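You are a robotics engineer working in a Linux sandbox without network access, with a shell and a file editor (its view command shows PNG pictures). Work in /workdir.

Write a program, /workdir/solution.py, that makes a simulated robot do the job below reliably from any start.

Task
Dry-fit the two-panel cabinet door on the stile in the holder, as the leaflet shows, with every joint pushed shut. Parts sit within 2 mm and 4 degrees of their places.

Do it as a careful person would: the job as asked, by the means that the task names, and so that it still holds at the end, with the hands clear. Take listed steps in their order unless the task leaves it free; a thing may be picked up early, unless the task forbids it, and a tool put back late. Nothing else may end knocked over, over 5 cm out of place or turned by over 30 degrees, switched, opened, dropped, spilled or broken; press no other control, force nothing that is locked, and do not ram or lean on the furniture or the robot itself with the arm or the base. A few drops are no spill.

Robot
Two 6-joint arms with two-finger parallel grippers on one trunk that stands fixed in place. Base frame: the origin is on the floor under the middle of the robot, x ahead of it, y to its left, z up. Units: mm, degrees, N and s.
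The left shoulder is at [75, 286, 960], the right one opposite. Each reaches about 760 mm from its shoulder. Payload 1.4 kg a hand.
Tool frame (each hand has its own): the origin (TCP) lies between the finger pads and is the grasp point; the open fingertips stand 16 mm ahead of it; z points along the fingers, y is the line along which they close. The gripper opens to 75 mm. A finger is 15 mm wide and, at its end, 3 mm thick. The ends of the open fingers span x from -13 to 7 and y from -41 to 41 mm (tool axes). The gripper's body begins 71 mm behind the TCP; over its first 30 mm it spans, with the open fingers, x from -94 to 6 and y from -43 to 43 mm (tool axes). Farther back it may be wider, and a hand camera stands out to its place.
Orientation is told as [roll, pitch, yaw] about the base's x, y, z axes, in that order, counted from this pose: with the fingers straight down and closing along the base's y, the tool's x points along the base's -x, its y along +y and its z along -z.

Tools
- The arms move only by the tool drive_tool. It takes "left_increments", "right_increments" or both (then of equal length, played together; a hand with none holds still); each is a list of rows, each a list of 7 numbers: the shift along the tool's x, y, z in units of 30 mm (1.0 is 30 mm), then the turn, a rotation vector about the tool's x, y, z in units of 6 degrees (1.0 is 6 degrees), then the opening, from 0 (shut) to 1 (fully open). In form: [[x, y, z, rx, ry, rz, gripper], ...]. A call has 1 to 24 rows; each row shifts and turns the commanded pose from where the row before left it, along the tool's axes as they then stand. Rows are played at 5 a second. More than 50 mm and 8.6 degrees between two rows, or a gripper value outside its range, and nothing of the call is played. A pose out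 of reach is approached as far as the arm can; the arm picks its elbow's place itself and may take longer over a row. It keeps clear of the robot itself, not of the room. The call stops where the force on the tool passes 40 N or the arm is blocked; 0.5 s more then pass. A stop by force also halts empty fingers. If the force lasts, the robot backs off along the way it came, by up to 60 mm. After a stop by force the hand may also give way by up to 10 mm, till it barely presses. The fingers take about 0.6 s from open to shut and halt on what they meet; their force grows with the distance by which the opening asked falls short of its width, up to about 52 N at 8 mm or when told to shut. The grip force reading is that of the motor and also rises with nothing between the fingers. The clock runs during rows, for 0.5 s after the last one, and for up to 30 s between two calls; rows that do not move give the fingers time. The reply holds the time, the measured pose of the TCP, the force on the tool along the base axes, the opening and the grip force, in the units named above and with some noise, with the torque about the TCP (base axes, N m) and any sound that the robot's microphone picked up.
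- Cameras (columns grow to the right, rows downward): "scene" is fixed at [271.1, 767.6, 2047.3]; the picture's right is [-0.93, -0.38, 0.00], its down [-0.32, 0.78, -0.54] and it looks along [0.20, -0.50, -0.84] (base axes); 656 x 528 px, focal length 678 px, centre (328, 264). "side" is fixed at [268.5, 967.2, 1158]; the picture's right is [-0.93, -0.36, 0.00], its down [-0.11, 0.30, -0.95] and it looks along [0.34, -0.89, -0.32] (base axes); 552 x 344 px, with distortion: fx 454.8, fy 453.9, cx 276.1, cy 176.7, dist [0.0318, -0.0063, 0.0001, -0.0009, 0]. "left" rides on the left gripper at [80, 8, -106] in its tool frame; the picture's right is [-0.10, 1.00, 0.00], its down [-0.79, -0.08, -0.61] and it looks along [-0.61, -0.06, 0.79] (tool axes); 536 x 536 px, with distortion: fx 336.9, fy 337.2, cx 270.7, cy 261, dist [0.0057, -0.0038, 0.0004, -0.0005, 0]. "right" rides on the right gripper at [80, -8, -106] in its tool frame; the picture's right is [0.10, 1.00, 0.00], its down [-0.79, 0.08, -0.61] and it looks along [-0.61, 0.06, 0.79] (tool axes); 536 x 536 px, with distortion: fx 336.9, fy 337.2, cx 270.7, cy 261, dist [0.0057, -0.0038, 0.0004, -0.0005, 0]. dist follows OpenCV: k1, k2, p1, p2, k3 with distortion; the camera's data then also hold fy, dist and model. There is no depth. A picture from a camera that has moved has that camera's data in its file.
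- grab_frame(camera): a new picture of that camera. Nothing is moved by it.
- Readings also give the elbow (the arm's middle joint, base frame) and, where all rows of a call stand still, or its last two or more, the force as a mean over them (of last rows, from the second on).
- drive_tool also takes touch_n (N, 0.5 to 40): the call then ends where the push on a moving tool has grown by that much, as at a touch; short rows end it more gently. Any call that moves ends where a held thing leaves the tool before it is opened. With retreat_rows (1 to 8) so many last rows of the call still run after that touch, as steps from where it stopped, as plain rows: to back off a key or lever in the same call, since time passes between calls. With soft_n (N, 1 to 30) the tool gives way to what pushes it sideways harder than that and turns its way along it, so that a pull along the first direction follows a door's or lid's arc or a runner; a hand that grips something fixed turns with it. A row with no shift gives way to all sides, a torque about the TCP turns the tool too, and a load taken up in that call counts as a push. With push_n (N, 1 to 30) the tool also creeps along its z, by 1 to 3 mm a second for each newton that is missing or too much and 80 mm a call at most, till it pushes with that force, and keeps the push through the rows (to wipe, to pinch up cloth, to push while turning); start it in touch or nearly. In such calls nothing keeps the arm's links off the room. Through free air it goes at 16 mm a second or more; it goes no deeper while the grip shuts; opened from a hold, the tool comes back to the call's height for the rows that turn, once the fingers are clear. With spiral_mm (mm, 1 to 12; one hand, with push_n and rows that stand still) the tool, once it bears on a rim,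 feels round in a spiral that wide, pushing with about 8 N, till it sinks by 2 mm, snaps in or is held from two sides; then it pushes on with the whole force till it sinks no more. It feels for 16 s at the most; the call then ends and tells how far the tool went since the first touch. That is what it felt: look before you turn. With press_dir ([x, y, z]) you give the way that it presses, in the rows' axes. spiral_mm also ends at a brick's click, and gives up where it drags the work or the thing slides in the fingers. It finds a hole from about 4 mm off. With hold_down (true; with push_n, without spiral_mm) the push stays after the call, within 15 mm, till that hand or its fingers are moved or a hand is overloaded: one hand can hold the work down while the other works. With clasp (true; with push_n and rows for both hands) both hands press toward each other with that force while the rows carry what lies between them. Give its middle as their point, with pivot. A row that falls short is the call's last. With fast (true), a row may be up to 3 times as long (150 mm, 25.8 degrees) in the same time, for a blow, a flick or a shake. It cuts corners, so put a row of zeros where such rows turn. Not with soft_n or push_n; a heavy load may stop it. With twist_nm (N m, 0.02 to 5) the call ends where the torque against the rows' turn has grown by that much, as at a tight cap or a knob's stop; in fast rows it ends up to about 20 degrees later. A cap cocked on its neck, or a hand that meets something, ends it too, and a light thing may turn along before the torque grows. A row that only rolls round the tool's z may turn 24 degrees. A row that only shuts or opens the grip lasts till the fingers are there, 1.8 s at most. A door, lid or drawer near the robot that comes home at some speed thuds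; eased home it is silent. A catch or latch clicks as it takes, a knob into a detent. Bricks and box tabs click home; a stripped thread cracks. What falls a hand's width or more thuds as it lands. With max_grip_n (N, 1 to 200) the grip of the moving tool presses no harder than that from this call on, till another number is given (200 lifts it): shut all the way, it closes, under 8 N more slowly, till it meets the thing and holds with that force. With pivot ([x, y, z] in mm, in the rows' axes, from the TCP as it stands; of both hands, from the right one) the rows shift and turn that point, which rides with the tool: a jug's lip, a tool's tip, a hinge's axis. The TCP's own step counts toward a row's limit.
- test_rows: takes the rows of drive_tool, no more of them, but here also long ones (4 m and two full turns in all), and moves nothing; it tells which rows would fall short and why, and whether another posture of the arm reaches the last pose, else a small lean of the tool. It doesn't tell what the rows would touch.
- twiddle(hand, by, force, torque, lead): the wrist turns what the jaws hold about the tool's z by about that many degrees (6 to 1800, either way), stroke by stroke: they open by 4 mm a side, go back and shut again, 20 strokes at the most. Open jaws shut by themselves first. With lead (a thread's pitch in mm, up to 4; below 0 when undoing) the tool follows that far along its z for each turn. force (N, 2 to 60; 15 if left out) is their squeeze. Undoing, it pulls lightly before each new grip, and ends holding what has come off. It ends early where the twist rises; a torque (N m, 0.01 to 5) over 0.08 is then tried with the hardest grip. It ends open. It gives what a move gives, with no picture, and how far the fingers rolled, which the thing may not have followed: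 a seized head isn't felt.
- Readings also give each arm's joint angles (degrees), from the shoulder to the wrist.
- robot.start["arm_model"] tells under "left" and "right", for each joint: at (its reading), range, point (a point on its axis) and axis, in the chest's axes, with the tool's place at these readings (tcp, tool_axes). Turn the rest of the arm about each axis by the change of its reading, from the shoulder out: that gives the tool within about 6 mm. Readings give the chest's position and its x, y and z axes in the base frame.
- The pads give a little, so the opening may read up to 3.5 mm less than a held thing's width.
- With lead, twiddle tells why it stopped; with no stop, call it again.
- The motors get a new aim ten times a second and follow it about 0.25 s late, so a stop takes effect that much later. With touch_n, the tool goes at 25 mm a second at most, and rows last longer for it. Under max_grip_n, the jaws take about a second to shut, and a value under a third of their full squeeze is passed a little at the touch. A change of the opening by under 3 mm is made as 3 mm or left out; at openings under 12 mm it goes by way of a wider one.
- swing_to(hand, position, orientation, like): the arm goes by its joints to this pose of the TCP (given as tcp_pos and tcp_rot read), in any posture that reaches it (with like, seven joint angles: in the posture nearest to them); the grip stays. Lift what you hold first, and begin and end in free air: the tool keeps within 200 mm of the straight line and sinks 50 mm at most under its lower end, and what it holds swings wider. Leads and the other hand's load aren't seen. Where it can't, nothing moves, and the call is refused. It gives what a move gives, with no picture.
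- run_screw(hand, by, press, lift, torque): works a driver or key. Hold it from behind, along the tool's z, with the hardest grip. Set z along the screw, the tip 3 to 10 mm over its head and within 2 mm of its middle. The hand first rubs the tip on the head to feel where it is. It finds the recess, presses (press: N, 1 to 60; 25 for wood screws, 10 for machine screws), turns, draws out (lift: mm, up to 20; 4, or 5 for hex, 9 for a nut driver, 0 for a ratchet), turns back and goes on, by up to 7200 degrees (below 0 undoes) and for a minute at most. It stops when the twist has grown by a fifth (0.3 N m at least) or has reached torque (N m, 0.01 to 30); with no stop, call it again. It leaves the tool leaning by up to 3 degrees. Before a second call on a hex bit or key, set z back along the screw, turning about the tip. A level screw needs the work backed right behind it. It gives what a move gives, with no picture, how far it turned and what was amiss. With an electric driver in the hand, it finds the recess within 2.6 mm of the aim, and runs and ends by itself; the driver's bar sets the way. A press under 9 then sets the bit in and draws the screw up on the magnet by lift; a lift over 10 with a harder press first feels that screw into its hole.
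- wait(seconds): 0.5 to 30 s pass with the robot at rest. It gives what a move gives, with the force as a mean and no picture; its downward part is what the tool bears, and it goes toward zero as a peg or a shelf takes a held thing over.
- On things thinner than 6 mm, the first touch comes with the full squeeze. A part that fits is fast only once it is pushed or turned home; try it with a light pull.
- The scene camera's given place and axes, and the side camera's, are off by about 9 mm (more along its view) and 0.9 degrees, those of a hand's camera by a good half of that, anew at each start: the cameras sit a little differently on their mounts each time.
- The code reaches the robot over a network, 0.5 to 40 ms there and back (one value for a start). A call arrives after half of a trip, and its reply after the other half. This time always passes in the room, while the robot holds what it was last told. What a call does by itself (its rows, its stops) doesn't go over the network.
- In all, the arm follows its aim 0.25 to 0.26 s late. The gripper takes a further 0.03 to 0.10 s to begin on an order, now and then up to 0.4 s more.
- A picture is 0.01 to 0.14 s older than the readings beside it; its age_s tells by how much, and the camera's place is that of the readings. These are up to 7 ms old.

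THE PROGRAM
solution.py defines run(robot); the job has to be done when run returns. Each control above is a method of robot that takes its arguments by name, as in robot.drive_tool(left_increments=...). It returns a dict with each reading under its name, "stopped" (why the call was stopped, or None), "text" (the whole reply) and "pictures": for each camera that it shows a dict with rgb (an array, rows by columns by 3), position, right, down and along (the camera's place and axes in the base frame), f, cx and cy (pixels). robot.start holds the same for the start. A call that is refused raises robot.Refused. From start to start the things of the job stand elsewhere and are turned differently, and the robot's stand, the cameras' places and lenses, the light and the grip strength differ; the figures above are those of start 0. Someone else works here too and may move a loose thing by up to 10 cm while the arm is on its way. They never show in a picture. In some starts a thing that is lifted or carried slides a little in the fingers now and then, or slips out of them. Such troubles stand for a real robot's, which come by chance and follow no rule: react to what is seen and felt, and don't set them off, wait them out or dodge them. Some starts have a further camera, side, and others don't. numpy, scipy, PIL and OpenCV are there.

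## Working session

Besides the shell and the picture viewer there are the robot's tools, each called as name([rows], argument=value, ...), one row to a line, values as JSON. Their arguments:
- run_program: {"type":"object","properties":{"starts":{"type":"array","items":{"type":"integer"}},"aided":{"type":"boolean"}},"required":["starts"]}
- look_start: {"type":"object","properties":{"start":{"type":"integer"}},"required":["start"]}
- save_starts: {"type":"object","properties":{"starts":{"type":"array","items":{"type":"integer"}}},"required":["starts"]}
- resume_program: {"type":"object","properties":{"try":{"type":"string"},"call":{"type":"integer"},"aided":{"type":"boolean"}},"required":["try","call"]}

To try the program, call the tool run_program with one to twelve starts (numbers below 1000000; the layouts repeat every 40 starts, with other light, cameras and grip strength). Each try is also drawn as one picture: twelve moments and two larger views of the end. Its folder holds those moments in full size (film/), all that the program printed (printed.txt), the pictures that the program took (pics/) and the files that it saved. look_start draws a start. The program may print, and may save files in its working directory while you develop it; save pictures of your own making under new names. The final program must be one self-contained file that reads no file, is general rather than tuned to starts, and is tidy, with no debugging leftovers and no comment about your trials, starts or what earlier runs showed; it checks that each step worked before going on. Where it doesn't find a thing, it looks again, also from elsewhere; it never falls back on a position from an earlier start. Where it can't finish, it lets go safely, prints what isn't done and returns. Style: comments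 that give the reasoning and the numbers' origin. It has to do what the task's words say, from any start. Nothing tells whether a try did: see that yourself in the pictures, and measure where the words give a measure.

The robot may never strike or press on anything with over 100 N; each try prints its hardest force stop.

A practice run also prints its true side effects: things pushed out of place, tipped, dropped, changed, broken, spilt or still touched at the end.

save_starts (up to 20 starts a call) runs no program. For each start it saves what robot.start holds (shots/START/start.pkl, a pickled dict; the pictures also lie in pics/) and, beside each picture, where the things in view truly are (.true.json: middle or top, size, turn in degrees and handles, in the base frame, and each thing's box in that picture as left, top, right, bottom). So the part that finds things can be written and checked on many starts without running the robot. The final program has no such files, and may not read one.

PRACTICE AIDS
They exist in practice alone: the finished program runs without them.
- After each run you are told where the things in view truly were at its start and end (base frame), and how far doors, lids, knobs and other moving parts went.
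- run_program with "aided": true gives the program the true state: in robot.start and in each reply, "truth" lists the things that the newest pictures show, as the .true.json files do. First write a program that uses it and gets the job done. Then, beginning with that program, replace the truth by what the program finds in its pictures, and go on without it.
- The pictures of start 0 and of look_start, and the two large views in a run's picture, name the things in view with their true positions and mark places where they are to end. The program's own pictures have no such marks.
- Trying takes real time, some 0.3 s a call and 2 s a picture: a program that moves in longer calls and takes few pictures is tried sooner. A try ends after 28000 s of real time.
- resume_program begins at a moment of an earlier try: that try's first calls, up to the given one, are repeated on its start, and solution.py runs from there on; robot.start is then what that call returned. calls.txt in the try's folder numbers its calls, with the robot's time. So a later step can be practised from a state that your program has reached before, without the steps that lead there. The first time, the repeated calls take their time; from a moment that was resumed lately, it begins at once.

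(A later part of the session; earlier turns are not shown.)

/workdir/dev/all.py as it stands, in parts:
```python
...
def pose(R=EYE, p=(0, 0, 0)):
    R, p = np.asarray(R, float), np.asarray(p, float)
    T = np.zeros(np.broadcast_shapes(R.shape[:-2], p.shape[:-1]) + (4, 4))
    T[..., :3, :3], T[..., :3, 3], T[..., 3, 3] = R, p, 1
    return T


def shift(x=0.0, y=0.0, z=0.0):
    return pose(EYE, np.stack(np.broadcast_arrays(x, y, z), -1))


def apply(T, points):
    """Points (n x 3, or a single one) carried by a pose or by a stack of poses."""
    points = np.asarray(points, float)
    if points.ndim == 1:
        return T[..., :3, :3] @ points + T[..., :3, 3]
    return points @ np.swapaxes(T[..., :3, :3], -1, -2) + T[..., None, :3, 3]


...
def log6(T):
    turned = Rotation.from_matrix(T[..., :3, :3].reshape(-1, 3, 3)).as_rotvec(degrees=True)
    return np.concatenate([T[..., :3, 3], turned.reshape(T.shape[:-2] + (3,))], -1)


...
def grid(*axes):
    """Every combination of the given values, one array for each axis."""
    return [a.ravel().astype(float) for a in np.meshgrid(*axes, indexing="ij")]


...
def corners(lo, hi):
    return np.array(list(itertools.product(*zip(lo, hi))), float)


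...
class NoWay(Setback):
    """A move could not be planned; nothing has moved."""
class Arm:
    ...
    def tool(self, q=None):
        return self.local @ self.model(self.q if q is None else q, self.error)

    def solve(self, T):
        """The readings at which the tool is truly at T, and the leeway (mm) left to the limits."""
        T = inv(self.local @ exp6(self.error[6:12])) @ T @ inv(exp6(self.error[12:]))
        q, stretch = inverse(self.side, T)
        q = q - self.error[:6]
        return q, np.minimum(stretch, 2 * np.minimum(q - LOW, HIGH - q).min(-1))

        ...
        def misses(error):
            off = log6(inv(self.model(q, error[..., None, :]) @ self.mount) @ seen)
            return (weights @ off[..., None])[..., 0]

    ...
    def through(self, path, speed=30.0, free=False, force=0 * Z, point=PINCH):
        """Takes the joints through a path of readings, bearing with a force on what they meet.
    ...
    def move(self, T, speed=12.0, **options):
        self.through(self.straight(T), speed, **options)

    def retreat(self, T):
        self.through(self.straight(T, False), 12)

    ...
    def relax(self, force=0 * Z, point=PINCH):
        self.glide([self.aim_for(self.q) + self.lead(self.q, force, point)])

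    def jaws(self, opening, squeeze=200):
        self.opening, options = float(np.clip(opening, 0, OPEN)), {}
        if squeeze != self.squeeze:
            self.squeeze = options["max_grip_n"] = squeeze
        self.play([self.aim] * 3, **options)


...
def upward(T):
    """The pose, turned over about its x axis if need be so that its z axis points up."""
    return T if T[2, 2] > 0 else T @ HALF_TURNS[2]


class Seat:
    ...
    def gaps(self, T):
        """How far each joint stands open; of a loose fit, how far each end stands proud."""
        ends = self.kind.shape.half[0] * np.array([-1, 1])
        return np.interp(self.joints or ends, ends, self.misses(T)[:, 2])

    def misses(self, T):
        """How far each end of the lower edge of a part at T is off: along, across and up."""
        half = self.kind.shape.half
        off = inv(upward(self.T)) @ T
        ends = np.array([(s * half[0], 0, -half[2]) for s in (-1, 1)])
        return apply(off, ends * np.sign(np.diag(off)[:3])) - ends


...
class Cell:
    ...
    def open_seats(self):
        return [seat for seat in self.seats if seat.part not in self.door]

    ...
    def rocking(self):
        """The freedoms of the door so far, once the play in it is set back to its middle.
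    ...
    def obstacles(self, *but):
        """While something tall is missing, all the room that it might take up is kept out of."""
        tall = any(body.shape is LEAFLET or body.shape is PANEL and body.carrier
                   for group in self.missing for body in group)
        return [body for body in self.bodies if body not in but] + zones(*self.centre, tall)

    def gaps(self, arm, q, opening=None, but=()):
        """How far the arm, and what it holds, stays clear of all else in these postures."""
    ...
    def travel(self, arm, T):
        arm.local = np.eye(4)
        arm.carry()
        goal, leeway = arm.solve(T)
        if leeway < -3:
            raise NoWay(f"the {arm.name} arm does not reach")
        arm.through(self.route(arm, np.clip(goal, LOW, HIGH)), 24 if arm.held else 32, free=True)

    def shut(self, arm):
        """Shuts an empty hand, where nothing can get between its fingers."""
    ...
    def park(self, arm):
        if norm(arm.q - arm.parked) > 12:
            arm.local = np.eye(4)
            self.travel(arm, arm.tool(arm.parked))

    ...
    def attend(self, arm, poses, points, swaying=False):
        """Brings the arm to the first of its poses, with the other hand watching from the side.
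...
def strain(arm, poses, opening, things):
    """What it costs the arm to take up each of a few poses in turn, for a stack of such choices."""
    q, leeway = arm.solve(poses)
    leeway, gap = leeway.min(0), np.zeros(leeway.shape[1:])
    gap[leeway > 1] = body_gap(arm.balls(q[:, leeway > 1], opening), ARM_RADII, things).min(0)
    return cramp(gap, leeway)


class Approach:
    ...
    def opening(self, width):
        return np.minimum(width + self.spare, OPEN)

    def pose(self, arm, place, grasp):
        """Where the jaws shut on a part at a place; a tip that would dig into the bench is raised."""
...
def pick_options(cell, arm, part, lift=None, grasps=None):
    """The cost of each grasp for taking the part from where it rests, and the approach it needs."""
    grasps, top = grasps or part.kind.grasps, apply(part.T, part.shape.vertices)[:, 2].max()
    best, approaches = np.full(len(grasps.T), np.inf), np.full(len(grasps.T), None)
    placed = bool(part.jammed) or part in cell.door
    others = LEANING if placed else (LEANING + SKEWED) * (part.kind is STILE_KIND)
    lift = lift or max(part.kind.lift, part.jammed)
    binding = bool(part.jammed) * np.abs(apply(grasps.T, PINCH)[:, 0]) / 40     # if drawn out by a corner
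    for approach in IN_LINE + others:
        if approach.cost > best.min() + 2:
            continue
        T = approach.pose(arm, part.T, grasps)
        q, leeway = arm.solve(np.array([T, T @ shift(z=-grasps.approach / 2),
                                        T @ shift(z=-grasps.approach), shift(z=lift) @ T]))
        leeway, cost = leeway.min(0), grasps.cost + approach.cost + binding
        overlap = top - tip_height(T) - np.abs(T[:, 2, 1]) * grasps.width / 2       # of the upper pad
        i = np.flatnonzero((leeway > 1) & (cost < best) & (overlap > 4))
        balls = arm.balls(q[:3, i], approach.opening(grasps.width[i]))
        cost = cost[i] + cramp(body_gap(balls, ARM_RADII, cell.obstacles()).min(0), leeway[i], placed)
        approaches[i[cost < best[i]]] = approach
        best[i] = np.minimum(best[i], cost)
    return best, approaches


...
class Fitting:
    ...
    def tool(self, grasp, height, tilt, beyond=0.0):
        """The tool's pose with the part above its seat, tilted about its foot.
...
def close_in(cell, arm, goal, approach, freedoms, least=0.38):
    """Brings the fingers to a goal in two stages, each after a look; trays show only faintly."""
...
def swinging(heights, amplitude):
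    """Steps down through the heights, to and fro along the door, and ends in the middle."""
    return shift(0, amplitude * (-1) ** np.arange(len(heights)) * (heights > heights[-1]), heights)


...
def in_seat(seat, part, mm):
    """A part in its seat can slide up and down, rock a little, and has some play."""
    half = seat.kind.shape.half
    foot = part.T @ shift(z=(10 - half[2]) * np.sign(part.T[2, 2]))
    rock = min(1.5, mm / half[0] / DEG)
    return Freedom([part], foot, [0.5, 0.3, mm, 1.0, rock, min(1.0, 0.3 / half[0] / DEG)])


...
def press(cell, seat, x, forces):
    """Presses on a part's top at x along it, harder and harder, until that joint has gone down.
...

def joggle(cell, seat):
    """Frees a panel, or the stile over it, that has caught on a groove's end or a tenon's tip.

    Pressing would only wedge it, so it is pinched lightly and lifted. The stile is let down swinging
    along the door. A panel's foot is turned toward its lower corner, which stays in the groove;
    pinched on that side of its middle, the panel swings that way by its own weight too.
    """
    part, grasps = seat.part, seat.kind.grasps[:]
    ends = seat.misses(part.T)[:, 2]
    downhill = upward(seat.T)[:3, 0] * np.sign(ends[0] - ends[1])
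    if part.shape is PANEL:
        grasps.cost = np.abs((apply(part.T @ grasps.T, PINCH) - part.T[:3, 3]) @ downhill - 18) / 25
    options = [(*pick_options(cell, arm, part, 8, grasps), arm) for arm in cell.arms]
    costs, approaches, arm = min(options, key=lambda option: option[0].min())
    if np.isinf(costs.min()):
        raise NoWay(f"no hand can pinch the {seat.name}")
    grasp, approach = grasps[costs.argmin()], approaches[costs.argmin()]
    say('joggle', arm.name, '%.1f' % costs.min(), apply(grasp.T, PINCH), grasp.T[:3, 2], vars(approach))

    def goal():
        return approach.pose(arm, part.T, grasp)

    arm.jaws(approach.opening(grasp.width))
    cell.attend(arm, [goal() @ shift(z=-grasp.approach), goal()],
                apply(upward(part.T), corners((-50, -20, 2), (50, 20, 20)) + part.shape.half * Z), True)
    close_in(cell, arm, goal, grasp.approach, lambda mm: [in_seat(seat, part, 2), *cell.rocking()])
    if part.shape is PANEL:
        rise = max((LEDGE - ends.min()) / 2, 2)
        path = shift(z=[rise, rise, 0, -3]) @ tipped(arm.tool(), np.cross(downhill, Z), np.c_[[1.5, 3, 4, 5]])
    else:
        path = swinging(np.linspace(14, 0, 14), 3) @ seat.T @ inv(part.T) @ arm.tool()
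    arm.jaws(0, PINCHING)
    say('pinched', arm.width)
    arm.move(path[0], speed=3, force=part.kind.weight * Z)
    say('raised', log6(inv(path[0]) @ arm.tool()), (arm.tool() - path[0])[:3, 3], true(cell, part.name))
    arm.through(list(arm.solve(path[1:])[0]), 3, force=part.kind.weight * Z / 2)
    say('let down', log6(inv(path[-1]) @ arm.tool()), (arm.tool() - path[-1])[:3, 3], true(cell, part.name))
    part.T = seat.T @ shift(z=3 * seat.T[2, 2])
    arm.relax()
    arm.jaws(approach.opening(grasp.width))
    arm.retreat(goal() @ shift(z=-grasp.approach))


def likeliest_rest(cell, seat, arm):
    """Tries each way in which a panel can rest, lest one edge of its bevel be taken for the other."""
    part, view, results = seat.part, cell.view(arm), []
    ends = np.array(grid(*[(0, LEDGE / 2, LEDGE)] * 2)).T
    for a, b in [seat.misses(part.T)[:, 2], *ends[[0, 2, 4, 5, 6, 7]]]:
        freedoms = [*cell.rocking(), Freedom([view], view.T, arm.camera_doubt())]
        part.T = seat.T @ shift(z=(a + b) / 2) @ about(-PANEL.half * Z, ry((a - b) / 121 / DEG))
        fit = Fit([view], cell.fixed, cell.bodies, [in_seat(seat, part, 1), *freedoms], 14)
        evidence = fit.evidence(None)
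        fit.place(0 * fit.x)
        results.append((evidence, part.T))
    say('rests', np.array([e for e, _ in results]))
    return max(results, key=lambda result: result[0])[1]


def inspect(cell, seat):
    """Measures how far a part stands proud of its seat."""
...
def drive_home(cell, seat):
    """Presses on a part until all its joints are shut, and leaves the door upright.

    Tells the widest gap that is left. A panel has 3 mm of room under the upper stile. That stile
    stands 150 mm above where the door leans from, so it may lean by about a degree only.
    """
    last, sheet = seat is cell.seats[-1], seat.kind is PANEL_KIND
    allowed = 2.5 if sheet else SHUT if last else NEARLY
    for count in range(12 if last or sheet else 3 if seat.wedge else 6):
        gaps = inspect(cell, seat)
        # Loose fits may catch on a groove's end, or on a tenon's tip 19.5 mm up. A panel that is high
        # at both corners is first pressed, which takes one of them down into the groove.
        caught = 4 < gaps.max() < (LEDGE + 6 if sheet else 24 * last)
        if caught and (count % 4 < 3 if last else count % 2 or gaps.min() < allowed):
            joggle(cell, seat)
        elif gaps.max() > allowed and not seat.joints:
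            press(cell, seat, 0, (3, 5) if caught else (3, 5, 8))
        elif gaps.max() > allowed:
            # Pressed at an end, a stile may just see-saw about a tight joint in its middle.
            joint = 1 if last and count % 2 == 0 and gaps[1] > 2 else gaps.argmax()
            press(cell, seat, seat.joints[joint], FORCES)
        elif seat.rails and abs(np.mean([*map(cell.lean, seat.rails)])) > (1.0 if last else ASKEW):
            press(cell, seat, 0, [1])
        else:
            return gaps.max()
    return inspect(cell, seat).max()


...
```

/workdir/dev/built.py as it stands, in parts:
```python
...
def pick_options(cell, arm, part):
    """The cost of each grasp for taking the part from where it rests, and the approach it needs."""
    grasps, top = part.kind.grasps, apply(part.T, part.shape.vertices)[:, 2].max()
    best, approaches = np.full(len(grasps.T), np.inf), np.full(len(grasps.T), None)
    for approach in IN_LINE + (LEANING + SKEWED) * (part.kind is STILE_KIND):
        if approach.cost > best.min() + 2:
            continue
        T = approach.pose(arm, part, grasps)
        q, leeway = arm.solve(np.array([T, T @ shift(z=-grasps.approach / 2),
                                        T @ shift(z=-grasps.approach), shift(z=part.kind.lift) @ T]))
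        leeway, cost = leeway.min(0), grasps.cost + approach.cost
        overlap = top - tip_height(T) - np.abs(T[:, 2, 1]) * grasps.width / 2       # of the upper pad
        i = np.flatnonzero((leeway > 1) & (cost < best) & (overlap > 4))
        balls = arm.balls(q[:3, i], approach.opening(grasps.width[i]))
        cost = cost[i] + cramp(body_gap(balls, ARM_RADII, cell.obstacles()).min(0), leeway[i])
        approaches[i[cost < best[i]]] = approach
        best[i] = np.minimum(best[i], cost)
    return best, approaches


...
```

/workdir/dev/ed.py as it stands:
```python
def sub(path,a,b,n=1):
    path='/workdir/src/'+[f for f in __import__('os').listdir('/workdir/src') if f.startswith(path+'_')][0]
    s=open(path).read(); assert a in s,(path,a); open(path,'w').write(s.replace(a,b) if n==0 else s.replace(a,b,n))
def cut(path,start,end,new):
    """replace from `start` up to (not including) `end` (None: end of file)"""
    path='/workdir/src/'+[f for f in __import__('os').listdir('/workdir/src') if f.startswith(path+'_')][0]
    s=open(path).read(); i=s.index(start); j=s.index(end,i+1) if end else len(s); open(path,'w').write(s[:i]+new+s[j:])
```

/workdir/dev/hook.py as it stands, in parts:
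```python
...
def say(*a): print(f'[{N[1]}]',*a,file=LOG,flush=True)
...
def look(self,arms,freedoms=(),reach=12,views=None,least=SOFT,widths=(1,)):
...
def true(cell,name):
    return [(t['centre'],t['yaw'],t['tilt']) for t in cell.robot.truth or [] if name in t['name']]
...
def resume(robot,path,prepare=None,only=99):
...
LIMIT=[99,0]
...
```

```bash
cd /workdir; sed -n '/    def through/,/    def move/p;/    def shove/,/^    def jaws/p' src/e_arm.py; sed -n '/    def lead/,/    def through/p' src/e_arm.py | head -70
```

```text
    def through(self, path, speed=30.0, free=False, force=0 * Z, point=PINCH):
        """Takes the joints through a path of readings, bearing with a force on what they meet.

        If the path ends in `free` air, it teaches how the joints lag.
        """
        if free and self.adrift:
            self.anchor()
        travels = np.diff([self.q, *path], axis=0)
        self.glide([self.aim_for(q, travel) + self.lead(q, force, point)
                    for q, travel in zip(path, travels)], speed)
        if free and (self.adrift or norm((self.tool(path[-1]) - self.tool())[:3, 3]) > 14):
            say('ADRIFT', self.name, log6(inv(self.tool(path[-1])) @ self.tool()))
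            self.anchor()
            self.glide([self.aim_for(path[-1])])
        elif free:
            log_lag(self, path[-1], travels[-1])
            self.learn_lag(path[-1], travels[-1])

    def straight(self, T, all_the_way=True):
        """The readings along a straight line from here to T, or as far as the arm reaches."""
        start = self.tool()
        way = log6(inv(start) @ T)
        count = int(max(norm(way[:3]) / 12, norm(way[3:]) / 4)) + 1
        path, leeway = self.solve(start @ exp6(np.linspace(0, way, count + 1)[1:]))
        reached = np.logical_and.accumulate(leeway > -3)
        if not reached[-1 if all_the_way else 0]:
            raise NoWay(f"the {self.name} arm does not reach")
        return list(path[reached])

    def move(self, T, speed=12.0, **options):
    def shove(self, travel, force, point=PINCH, aside=0 * Z, sway=1.0):
        """Pushes down through a point of the tool, on something that may give by `travel`.

        The push swings round the vertical, as the joints' friction would else cant the part;
        `sway` scales that swing across the door.
        """
        q, _ = self.solve(shift(z=-np.linspace(0, travel, 24)) @ self.tool())
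        give = self.give(q[-1])
        force = min(force, LONGEST_LEAD / give)
        ramp = int(force * give / 40) + 1
        down = np.interp(range(24), (-1, ramp, 22 - ramp, 22), (0, force, force, 2))
        swing = np.interp(range(24), (ramp - 1, 20 - ramp, 22 - ramp), (0, 1, 0))[:, None]
        circle = rz(65 * np.arange(24))[..., 0] * (sway, 1, 0)
        forces = swing * (min(force / 3, 2 + force / 12) * circle + aside) - np.outer(down, Z)
        with contextlib.suppress(Setback):
            self.play(np.clip(q + self.aim_for(q[-1]) - q[-1] + self.lead(q[-1], forces, point),
                              LOWEST, HIGHEST))
        self.adrift |= force * give > 100       # the robot does not follow aims so far ahead exactly
        self.relax(-Z, point)

    def relax(self, force=0 * Z, point=PINCH):
        self.glide([self.aim_for(self.q) + self.lead(self.q, force, point)])

    def jaws(self, opening, squeeze=200):
    def lead(self, q, force, point=PINCH):
        """How far the aims must be ahead of the joints to exert a force at a point of the tool."""
        q = q + self.error[:6]
        return torques(self.side, q, apply(forward(self.side, q), point), force) / STIFFNESS

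    def lags(self, q, travel):
        """What each cause adds to the joints' lag, when they have just travelled to q."""
        frames = np.array(links(self.side, q))[BURDENS[:, 0]]
        points = apply(frames, BURDENS[:, None, 1:])[:, 0]
        sags = torques(self.side, q, points, Z) * (np.arange(6) <= BURDENS[:, :1]) / STIFFNESS
        return np.hstack([sags.T, np.diag(np.tanh(travel / 0.15)), np.eye(6)])

    def aim_for(self, q, travel=np.zeros(6)):
        """The aims at which the joints come to rest at q, in free air."""
        load = self.lead(q, Z * self.held.kind.weight, inv(self.grasp)[:3, 3]) if self.held else 0
        return q + self.lags(q, travel) @ self.causes + load

    def learn_lag(self, q, travel):
        """A Kalman step on what the joints have fallen short of q; wild misses count little."""
        H, miss = self.lags(q, travel), q - self.q
        P = self.cause_doubt + np.diag([0] * 13 + [0.03 ** 2] * 6)
        # The robot's own solution for the joints is a millimetre or so off, more than that when
        # it is put in degrees of a stretched arm.
        slack = inverse(self.side, pose(EYE, 1.5 * EYE) @ forward(self.side, q))[0] - q
        S = H @ P @ H.T + np.diag((0.7 * FRICTION) ** 2) + slack.T @ slack
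        gain = P @ H.T @ np.linalg.inv(S) / (1 + miss @ np.linalg.solve(S, miss) / 40)
        self.causes, self.cause_doubt = self.causes + gain @ miss, P - gain @ H @ P

    def give(self, q):
        """How many mm the aim has to go down for each newton of a push, in a stack of postures."""
        ahead = self.tool(q[..., None, :] + np.eye(6))[..., 2, 3] - self.tool(q)[..., None, 2, 3]
        return (ahead ** 2 / DEG / 1000 / STIFFNESS).sum(-1)

    def through(self, path, speed=30.0, free=False, force=0 * Z, point=PINCH):
```

```bash
cd /workdir; PYTHONPATH=dev python3 - <<'E'
from ed import *
sub('j','def likeliest_rest(','''def stroke_free(cell, seat, force):
    """Frees a panel that has caught on its groove's end: the fingertips drag its foot off that."""
    ends = seat.misses(seat.part.T)[:, 2]
    downhill = upward(seat.T)[:3, 0] * np.sign(ends[0] - ends[1])
    away = np.cross(Z, downhill) * -np.sign(downhill[1])
    heading, dip, roll = grid(range(-45, 46, 15), (15, 25, 35), range(-180, 180, 45))
    R = rz(heading) @ ry(dip - 90) @ DOWN @ rz(roll)
    T = pose(R, seat.T[:3, 3] - 35 * Z - 15 * downhill - 3 * away - R @ (16 * Z))
    poses = np.array([T @ shift(z=-40), shift(*-12 * away) @ T, shift(*30 * downhill - 12 * away) @ T])
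    costs = np.array([strain(arm, poses, 0, cell.obstacles()) + np.abs(heading) / 60 for arm in cell.arms])
    if np.isinf(costs.min()):
        raise NoWay(f"no hand reaches the {seat.name}")
    index, best = np.unravel_index(costs.argmin(), costs.shape)
    arm, T = cell.arms[index], T[best]
    say('stroke free', arm.name, force, heading[best], dip[best], roll[best], costs.min())
    cell.park(arm.other)
    cell.shut(arm)
    cell.travel(arm, T @ shift(z=-40))
    cell.look([arm], cell.rocking())
    arm.move(T, speed=6)
    arm.move(shift(*4 * away) @ T, speed=3, force=force * away, point=TIPS)
    say('leaning', (arm.tool() - T)[:3, 3], arm.force, true(cell, 'panel'))
    arm.move(shift(*4 * away + 15 * downhill) @ T, speed=4, force=force * (away + 0.7 * downhill), point=TIPS)
    say('stroked', (arm.tool() - T)[:3, 3], arm.force, true(cell, 'panel'))
    arm.relax()
    arm.retreat(arm.tool() @ shift(z=-40))


def likeliest_rest(''')
E
cat > solution.py <<'E'
import os; os.environ["OMP_NUM_THREADS"]="1"
import sys
sys.path.insert(0,"/workdir/dev")
import hook
from hook import *
hook.LIMIT[0]=1
def prepare(cell):
    seat=cell.open_seats()[0]; seat.part.jammed=0; cell.door.append(seat.part); seat.part.T=seat.T@shift(z=3)
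    for f in (2,4,7):
        if inspect(cell,seat).max()<3: break
        stroke_free(cell,seat,f)
    inspect(cell,seat)
def run(robot):
    hook.resume(robot,"/workdir/runs/049_start188/setback0753.pkl",prepare,only=0)
E
```

```text
(no output)
```

resume_program(try="049_start188", call=616, aided=true)

```text
start 188: the program ran to its end; ended at 1051 s after 24 calls; force stops 0; side effects: none; picture: runs/052_start188/film.png
truly, at the start (base frame, mm): door stile middle [443.0, -57.0, 750.0], turned -90.0 degrees; narrow rail middle [420.0, 193.0, 750.0], turned -89.0 degrees; wide rail middle [472.0, 267.0, 750.0], turned -93.0 degrees; narrow rail middle [411.0, 392.0, 750.0], turned -111.0 degrees; beech tenon middle [365.0, -351.0, 765.0], turned -120.0 degrees; beech tenon middle [331.0, -408.0, 765.0], turned -120.0 degrees; beech tenon middle [408.0, -376.0, 765.0], turned -120.0 degrees; beech tenon middle [375.0, -433.0, 765.0], turned -120.0 degrees; beech tenon middle [451.0, -401.0, 765.0], turned -120.0 degrees; beech tenon middle [418.0, -458.0, 765.0], turned -120.0 degrees; door panel middle [630.0, -397.0, 818.0], turned -125.0 degrees; door panel middle [676.0, -429.0, 818.0], turned -125.0 degrees; door stile middle [667.0, -120.0, 750.0], turned 75.0 degrees; tenon block middle [391.0, -405.0, 749.0], turned -120.0 degrees
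truly, at the end (base frame, mm): door stile middle [443.0, -57.0, 750.0], turned -90.0 degrees; narrow rail middle [547.0, 99.0, 862.0], turned -90.0 degrees; wide rail middle [547.0, -61.0, 862.0], turned -91.0 degrees; narrow rail middle [546.0, -218.0, 862.0], turned 90.0 degrees; beech tenon middle [407.0, -376.0, 765.0], turned -121.0 degrees; beech tenon middle [450.0, -401.0, 765.0], turned -121.0 degrees; beech tenon middle [416.0, -458.0, 765.0], turned -121.0 degrees; door panel middle [546.0, -142.0, 861.0], turned -90.0 degrees; door panel middle [547.0, 23.0, 861.0], turned -90.0 degrees; door stile middle [547.0, -60.0, 774.0], turned -90.0 degrees; tenon block middle [390.0, -404.0, 749.0], turned -121.0 degrees
calls 24
```

```bash
cd /workdir; ./trc 188 | grep -v "still\|] groove\|] above\|] look" | cut -c1-250 | head -40
```

```text
[4] rests [220.9 214.7 224.6 224.9 223.7 225.2 233.2]
[6] seated left panel [-0.4 -0.8 8.2 -0.5 1. 4.5] [0.3 0.9] [([547.0, -142.0, 861.0], -90.0, 0), ([547.0, 21.0, 867.0], -90.0, 2)]
[6] stroke free left 2 0.0 15.0 -45.0 0.0
[13] leaning [3.6 -0.8 1.7] [-4.4 1. 1.] [([551.0, -142.0, 861.0], -90.0, 3), ([553.0, 21.0, 867.0], -91.0, 4)]
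[14] stroked [3.8 -17.6 3.7] [-3.8 2.2 1.1] [([552.0, -142.0, 861.0], -90.0, 4), ([554.0, 20.0, 869.0], -91.0, 4)]
[18] rests [198.2 221.1 202.1 201.4 201.1 203.7 197.3]
[20] seated left panel [-0. 0.4 0.8 -0. -0.1 1.1] [0.2 0.1] [([546.0, -142.0, 861.0], -90.0, 0), ([547.0, 23.0, 861.0], -90.0, 0)]
[22] rests [251.1 250.6 233. 232.1 229. 237.9 228.]
[24] seated left panel [0.1 0.5 0.7 0.1 -0.3 1.2] [0.3 0.1] [([546.0, -142.0, 861.0], -90.0, 0), ([547.0, 23.0, 861.0], -90.0, 0)]
```

```bash
cd /workdir; PYTHONPATH=dev python3 - <<'E'
from ed import *
cut('j','def joggle(','def stroke_free(','''def joggle(cell, seat):
    """Frees the upper stile where it has caught on a panel's corner or on a tenon's tip.

    Pressing would only wedge it. It is pinched lightly, lifted, and let down swinging along the door.
    """
    part = seat.part
    options = [(*pick_options(cell, arm, part, 8), arm) for arm in cell.arms]
    costs, approaches, arm = min(options, key=lambda option: option[0].min())
    if np.isinf(costs.min()):
        raise NoWay(f"no hand can pinch the {seat.name}")
    grasp, approach = part.kind.grasps[costs.argmin()], approaches[costs.argmin()]
    say('joggle', arm.name, '%.1f' % costs.min(), log6(grasp.T), vars(approach))

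    def goal():
        return approach.pose(arm, part.T, grasp)

    arm.jaws(approach.opening(grasp.width))
    cell.attend(arm, [goal() @ shift(z=-grasp.approach), goal()],
                apply(upward(part.T), corners((-50, -20, 2), (50, 20, 20)) + part.shape.half * Z), True)
    close_in(cell, arm, goal, grasp.approach, lambda mm: [in_seat(seat, part, 2), *cell.rocking()])
    path = swinging(np.linspace(14, 0, 14), 3) @ seat.T @ inv(part.T) @ arm.tool()
    arm.jaws(0, PINCHING)
    say('pinched', arm.width)
    arm.move(path[0], speed=3, force=part.kind.weight * Z)
    say('raised', log6(inv(path[0]) @ arm.tool()), true(cell, part.name))
    arm.through(list(arm.solve(path[1:])[0]), 3, force=part.kind.weight * Z / 2)
    say('let down', log6(inv(path[-1]) @ arm.tool()), true(cell, part.name))
    part.T = seat.T @ shift(z=3 * seat.T[2, 2])
    arm.relax()
    arm.jaws(approach.opening(grasp.width))
    arm.retreat(goal() @ shift(z=-grasp.approach))


''')
sub('j','''    """Frees a panel that has caught on its groove's end: the fingertips drag its foot off that."""
''','''    """Frees a panel that has caught on its groove's end: the fingertips drag its foot off that.

    They hold better on its face than the grooves do. Under them the door gives way by 4 mm.
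    """
''')
sub('j','''        # Loose fits may catch on a groove's end, or on a tenon's tip 19.5 mm up. A panel that is high
        # at both corners is first pressed, which takes one of them down into the groove.
        caught = 4 < gaps.max() < (LEDGE + 6 if sheet else 24 * last)
        if caught and (count % 4 < 3 if last else count % 2 or gaps.min() < allowed):
            joggle(cell, seat)
        elif gaps.max() > allowed and not seat.joints:
            press(cell, seat, 0, (3, 5) if caught else (3, 5, 8))
''','''        # Loose fits may catch on a groove's end, or on a tenon's tip 19.5 mm up.
        if sheet and 4 < gaps.max() < LEDGE + 6 and count % 3 < 2:
            stroke_free(cell, seat, 2 + count / 2)
        elif last and 4 < gaps.max() < 24 and count % 4 < 3:
            joggle(cell, seat)
        elif gaps.max() > allowed and not seat.joints:
            press(cell, seat, 0, (3, 5, 8))
''')
sub('j',"range(12 if last or sheet else 3 if seat.wedge else 6)","range(12 if last else 8 if sheet else 3 if seat.wedge else 6)")
sub('h',", leeway[i], placed)",", leeway[i])")
sub('h',"""    placed = bool(part.jammed) or part in cell.door
    others = LEANING if placed else (LEANING + SKEWED) * (part.kind is STILE_KIND)
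""","""    others = LEANING if part.jammed or part in cell.door else (LEANING + SKEWED) * (part.kind is STILE_KIND)
""")
E
./trc 225 | grep -v "still\|] groove\|] above\|] look\|] find\|] show\|] examine\|]  *ev " | cut -c1-250 | head -70
```

```text
[52] drive_tool ["left hand out of reach, approached as far as the arm can: row 15 (row 15: the arm would meet the robot's body; short by 3.0 mm and 1.0 degrees)"]
[86] ===== lower stile
[89] rake 0.3 left 0 [669.3 169.1 750.5 -67.2 71.5 -72.5] [718.4 326.2 763.3 104.3 97.7 39.5] [([419.0, 37.0, 750.0], -89.0, 90), ([677.0, 176.0, 750.0], -93.0, 90)]
[98] hooked [0.4 0.4 1.9] [-3.5 -0.8 0.8] [([419.0, 37.0, 750.0], -89.0, 90), ([677.0, 176.0, 750.0], -93.0, 90)]
[99] raked [7. -0.1 8.5] [9. 0.2 -1.1]
[117] rake 0.1 left 0 [665.2 169.9 750.6 -72.2 63.4 -64.2] [680. 337.3 764.5 95.9 109. 15.1] [([419.0, 37.0, 750.0], -89.0, 90), ([673.0, 177.0, 750.0], -82.0, 90)]
[126] hooked [-0.4 -0.8 0.9] [-2.5 0.9 1.3] [([419.0, 37.0, 750.0], -89.0, 90), ([673.0, 177.0, 750.0], -82.0, 90)]
[127] raked [9.7 3.9 10.9] [2.1 1. 1.5]
[146] rake -0.1 left 0 [677.6 175. 750.4 -76.8 55. -55.4] [658.6 338.7 765.1 -119.7 102.6 -24.6] [([419.0, 37.0, 750.0], -89.0, 90), ([685.0, 182.0, 750.0], -71.0, 90)]
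[159] hooked [1.1 -0.3 0.6] [-3.8 -0.8 0.3] [([419.0, 37.0, 750.0], -89.0, 90), ([685.0, 182.0, 750.0], -71.0, 90)]
[160] raked [12.5 10.1 8.8] [3. 1.9 0.3]
[179] rake -0.0 left 0 [697. 190.6 750.2 83.9 -39.6 -39.2] [621.4 338. 761.1 -128.3 108.4 -14.3] [([419.0, 37.0, 750.0], -89.0, 90), ([704.0, 198.0, 750.0], -50.0, 90)]
[188] hooked [-0.6 -0.7 -0.1] [-4.1 -0.3 1.5] [([419.0, 37.0, 750.0], -89.0, 90), ([704.0, 198.0, 750.0], -50.0, 90)]
[189] raked [13.6 15.7 10.5] [8.8 2.9 0.2]
[209] plan 4.7 left [-65.5 9.5 0. -29.6 110.4 -110.4] {'lean': 10, 'slant': 0, 'spare': 25.0, 'cost': 0.16000000000000003} None
[217] clamped 44.6 [-4.5 0. -6.7 -0. -0.6 0.]
[219] lifted True [712.3 214.2 789.9] [0.9 -0.5 -0.] [-0.5 -0.8 -0.2] [([722.0, 220.0, 788.0], -30.0, 84)]
[219] plan 2.7 left [-64.9 15.3 0. -31. 110.1 -109.5] None None
[233] plan 0.9 right [28.9 -9.6 -0.1 15.8 119.1 119.2] None (np.float64(-4.0), 21)
[238] line 7 [7.5 2.5 7.2 9.2 2.5 6.6]
[243] line 4 [0.2 0.4 2.2 0.3 0.4 2.9]
[244] wedge [2. 8. 6.5] [-0.1 -6.6 30.2 -0.1 -6.6 29.7] [-1.5 -0.8 0.3] 44.6
[245] wedge [3 8 0] [4.4 2.6 25.9 4.4 0.8 28.7] [-2.3 0. 0.1] 44.6
[246] wedge [4. 4. 0.] [2.3 0.3 23.4 2.3 -0.6 25.8] [0. -1.1 0.2] 44.6
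[247] wedge [9 4 0] [1.8 0.8 22.2 1.8 -0.6 21.8] [-5.4 -3.3 1.6] 44.6
[249] entered [2.1 -0.3 22.4 2.1 -0.2 22.1] [-5.4 -3.3 1.6] []
[259] followed [-8.5 20.9 77. 76.8 -12.8] [1. -0.2 0.3 0.7 -0.1 15.9]
[267] seated lower stile [0.8 0.3 -0.1 0.5 0. 16.2] [] []
[283] press left 0 3 give 6.5 pitch 36 sunk 8.0 [0. 0. 0. 0. -0. 0.] [3.1 11.3 2.5] []
[289] seated lower stile [0.1 -3.1 1.4 0.1 -3.1 1.7] [] []
[292] seated lower stile [1. -9.9 2.9 1. -9.9 3.] [] []
[292] PRINT setback: the lower stile has not gone into its seat
[292] SETBACK the lower stile has not gone into its seat
[298] ===== lower stile
[299] plan 7.1 left [-7. 0. 20.1 173.9 -0. 46.6] {'lean': 47, 'slant': 0, 'spare': 43.5, 'cost': 3.5343999999999998} (np.float64(8.0), 23)
[312] clamped 20.3 [-4.8 0. 10.1 0. -0.3 -0.]
[312] PRINT setback: the left arm does not reach
[312] SETBACK the left arm does not reach
[319] ===== lower stile
[324] check grip [81.9 -72.2 -33.7 78.8 -104.6 -31.3 -5.7 -55.8 -21. 82.9 -85.8 -27.9 65.2 -92.2 -29.6 -56. 61.8 -63.4 -45.6 -77.9 52.6 -48.9 -27.2] [-1.6 -0.2 -10.8 0.9 -0.4 -0.9]
[324] plan 1.7 left [-8.6 -0.2 18. -173.5 -1.8 -45.6] None (np.float64(8.0), 23)
[325] NOWAY the left arm finds no clear way
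[328] drive_tool ['stopped in row 7 (left hand): the force on the tool passed its limit at 40 N (the readings are from after the stop); the commanded pose is now the measured one']
[328] PRINT setback: the left arm was stopped: stopped in row 7 (left hand): the force on the tool passed its limit at 40 N (the readings are from after the stop); the commanded pose is now the measured one
[328] SETBACK the left arm was stopped: stopped in row 7 (left hand): the force on the tool passed its limit at 40 N (the readings are from after the stop); the commanded pose is now the measured one
[328] np.clip(goal, LOW, HIGH)), 24 if arm.held else 32, free=True)
 ~~~~~~~~~~~^^^^^^^^^^^^^^^^^^^^^^^^^^^^^^^^^^^^^^^^^^^^^^^^^^^^^^^^^^^^^^^^^^^^^^^^^^^^^^
 File "/workdir/dev/all.py", line 921, in through
 self.glide([self.aim_for(q, travel) + self.lead(q, force, point)
 ~~~~~~~~~~^^^^^^^^^^^^^^^^^^^^^^^^^^^^^^^^^^^^^^^^^^^^^^^^^^^^^^
 for q, travel in zip(path, travels)], speed)
 ^^^^^^^^^^^^^^^^^^^^^^^^^^^^^^^^^^^^^^^^^^^^
 File "/workdir/dev/all.py", line 878, in glide
 self.play(np.vstack([rows] + [rows[-1]] * rest))
 ~~~~~~~~~^^^^^^^^^^^^^^^^^^^^^^^^^^^^^^^^^^^^^^^
 File "/workdir/dev/all.py", line 844, in play
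 raise Setback(f"the {self.name} arm was stopped: {reply['stopped']}")
core.Setback: the left arm was stopped: stopped in row 7 (left hand): the force on the tool passed its limit at 40 N (the readings are from after the stop); the commanded pose is now the measured one

During handling of the above exception, another exception occurred:

Traceback (most recent call last):
 File "/workdir/dev/hook.py", line 132, in first
 for seat in cell.seats[:n]: persist(cell,functools.partial(complete,cell,seat))
 ~~~~~~~^^^^^^^^^^^^^^^^^^^^^^^^^^^^^^^^^^^^^^^^^^^^
 File "/workdir/dev/all.py", line 3252, in persist
 regain(cell)
 ~~~~~~^^^^^^
 File "/workdir/dev/hook.py", line 122, in regain
 if LIMIT[1]>=LIMIT[0]: raise Enough()
```

View /workdir/runs/050_start185/film.png

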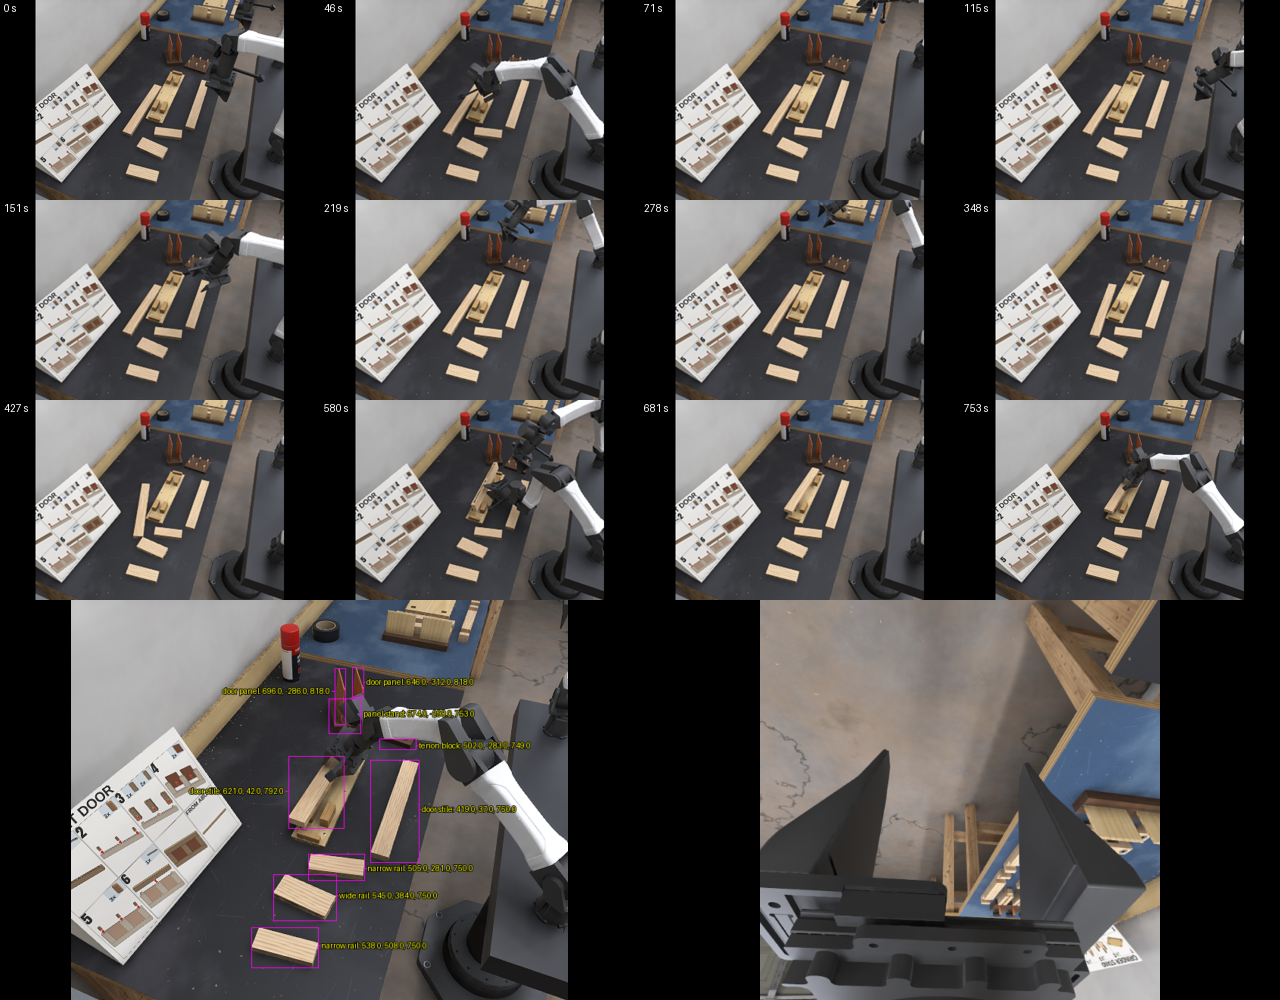

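```bash
cd /workdir; wc -l src/*; cat src/l_job.py
```

```text
     8 src/0_header.txt
   100 src/a_geometry.py
   183 src/b_shapes.py
   248 src/c_vision.py
   159 src/d_hand.py
   301 src/e_arm.py
   207 src/f_parts.py
   391 src/g_cell.py
   235 src/h_plan.py
   364 src/i_skills.py
   563 src/j_fitting.py
   418 src/k_finding.py
   147 src/l_job.py
  3324 total


# ---------------------------------------------------------------------------
# The job
# ---------------------------------------------------------------------------

ATTEMPTS = 10                           # at one seat


def take_stock(cell):
    """What was taken for the holder counts as that only once a hand's camera has seen it."""
    if not (cell.left.sightings or cell.right.sightings):
        cell.missing = kit()
        find_holder(cell)
    survey(cell)


def choose(cell, seat):
    """The loose part that is to go into the seat."""
    parts = [body for body in cell.bodies if body.shape is seat.kind.shape and body not in cell.door]
    if not parts:
        raise Setback(f"there is nothing to make the {seat.name} of")
    if seat.kind is STILE_KIND:
        # A stile on or behind the holder must go first: later it could not be got at. One that is
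        # out of reach elsewhere waits until the bench is clearer.
        parts = [part for part in parts if abs((inv(cell.holder.T) @ part.T)[0, 3]) < HOLDER.half[0] + 20
                 or np.isfinite(pick_cost(cell, part))] or parts
        return max(parts, key=lambda part: apply(part.T, STILE.vertices)[:, 0].max()
                   - 3 * body_gap(apply(part.T, STILE_KIND.balls), STILE_KIND.radii, [cell.holder],
                                  bench=False))
    # The hand's camera trails below it, so the parts nearest to the robot are in its way.
    started = [part for part in parts if part.jammed or seat.flip(part) is not None]
    return min(started or parts, key=lambda part: min(pick_cost(cell, part), 9) + part.T[0, 3] / 200)


def fill(cell, seat):
    """Goes on from whatever state the work is in, until the seat holds its part."""
    for count in range(11):
        part = cell.left.held or cell.right.held
        if not part:
            survey(cell)
            part = choose(cell, seat)
            if (flip := seat.flip(part)) is not None:
                return cell.seat(seat, part, flip)
        elif not part.examined:
            check_grip(cell, cell.hand_with(part))
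        awkward = 0 if cell.hand_with(part) else pick_cost(cell, part)
        with contextlib.suppress(NoWay):
            if part.shape is PANEL and part.carrier and awkward > 0.3 + 0.2 * count:
                bring_round(cell, part.carrier)
                continue
            if part.shape is STILE and not part.jammed and count < 6 and awkward > (
                    2.8 if count or cell.setbacks else 3.8):
                rake(cell, part)
                continue
        for _ in range(3):              # the places for a hand-over are drawn at random
            if np.isfinite((plan := Plan(cell, part, seat)).cost):
                break
        else:
            if cell.hand_with(part):
                put_down(cell, cell.hand_with(part))
            raise Setback(f"no grasp gets the {part.name} into its seat")
        say('plan %.1f' % plan.cost, plan.arm.name, log6(plan.grasp.T), plan.approach and vars(plan.approach), plan.way and (-plan.way.lean * plan.way.toward[0], plan.way.hold))
        if not cell.hand_with(part):
            take(cell, plan, part)
        elif plan.way:
            return fit_part(cell, plan, part)
        else:
            hand_over(cell, plan, part)
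    raise Setback(f"the {part.name} keeps changing hands")


def regain(cell):
    """After a setback: notes what has slipped out, and gets the hands clear of what they are at."""
    for arm in cell.arms:
        arm.failures += 1
        if arm.slipped():
            cell.lose(arm.held)
            arm.held = None
        elif arm.held:
            arm.held.examined = False
    for arm in sorted(cell.arms, key=lambda arm: bool(arm.held)):
        with contextlib.suppress(Setback):
            arm.relax()
            if cell.gaps(arm, arm.q) < 8 and (arm.held or arm.width > 2):
                arm.jaws(0 if arm.held else max(arm.opening, arm.width + 12))
            for _ in range(4):
                if cell.gaps(arm, arm.q) < 8:
                    arm.move(shift(z=25) @ arm.tool() if arm.held else arm.tool() @ shift(z=-25))
    for arm in cell.arms:
        with contextlib.suppress(Setback):
            if not arm.held:
                cell.park(arm)


def persist(cell, step, attempts=ATTEMPTS):
    for cell.setbacks in range(attempts):
        try:
            return step()
        except Setback as setback:
            print(f"setback: {setback}")
            say('SETBACK', setback)
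            regain(cell)
            if cell.setbacks == attempts - 1:
                raise


def complete(cell, seat):
    say('=====', seat.name)
    if seat in cell.open_seats():
        fill(cell, seat)
    # What stays just a little proud is pushed home by the parts above.
    if drive_home(cell, seat) > 4 and not seat.joints:
        give_up_on(cell, seat, seat.part)


def finish(cell):
    """If the upper stile is at its height over the lower one, all joints between them are shut."""
    top = cell.seats[-1]
    complete(cell, top)
    if inspect(cell, top).max() > 1.5 * SHUT:
        raise Setback("the joints do not shut")


def run(robot):
    cell = Cell(robot)
    try:
        for arm in cell.arms:
            arm.anchor()
        persist(cell, functools.partial(take_stock, cell), 4)
        for seat in cell.seats:
            persist(cell, functools.partial(complete, cell, seat))
        persist(cell, functools.partial(finish, cell))
        print("The door is together.")
    except Setback:
        print("not done:", ", ".join(seat.name for seat in cell.open_seats()) or "the last joints")
    for arm in cell.arms:
        with contextlib.suppress(Setback):
            if arm.held:
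                persist(cell, functools.partial(put_down, cell, arm), 3)
    try:
        persist(cell, functools.partial(put_back, cell), 4)
    except Setback:
        print("not done: the panels' stand is not back in its place")
    for arm in cell.arms:
        with contextlib.suppress(Setback):
            cell.park(arm)
```

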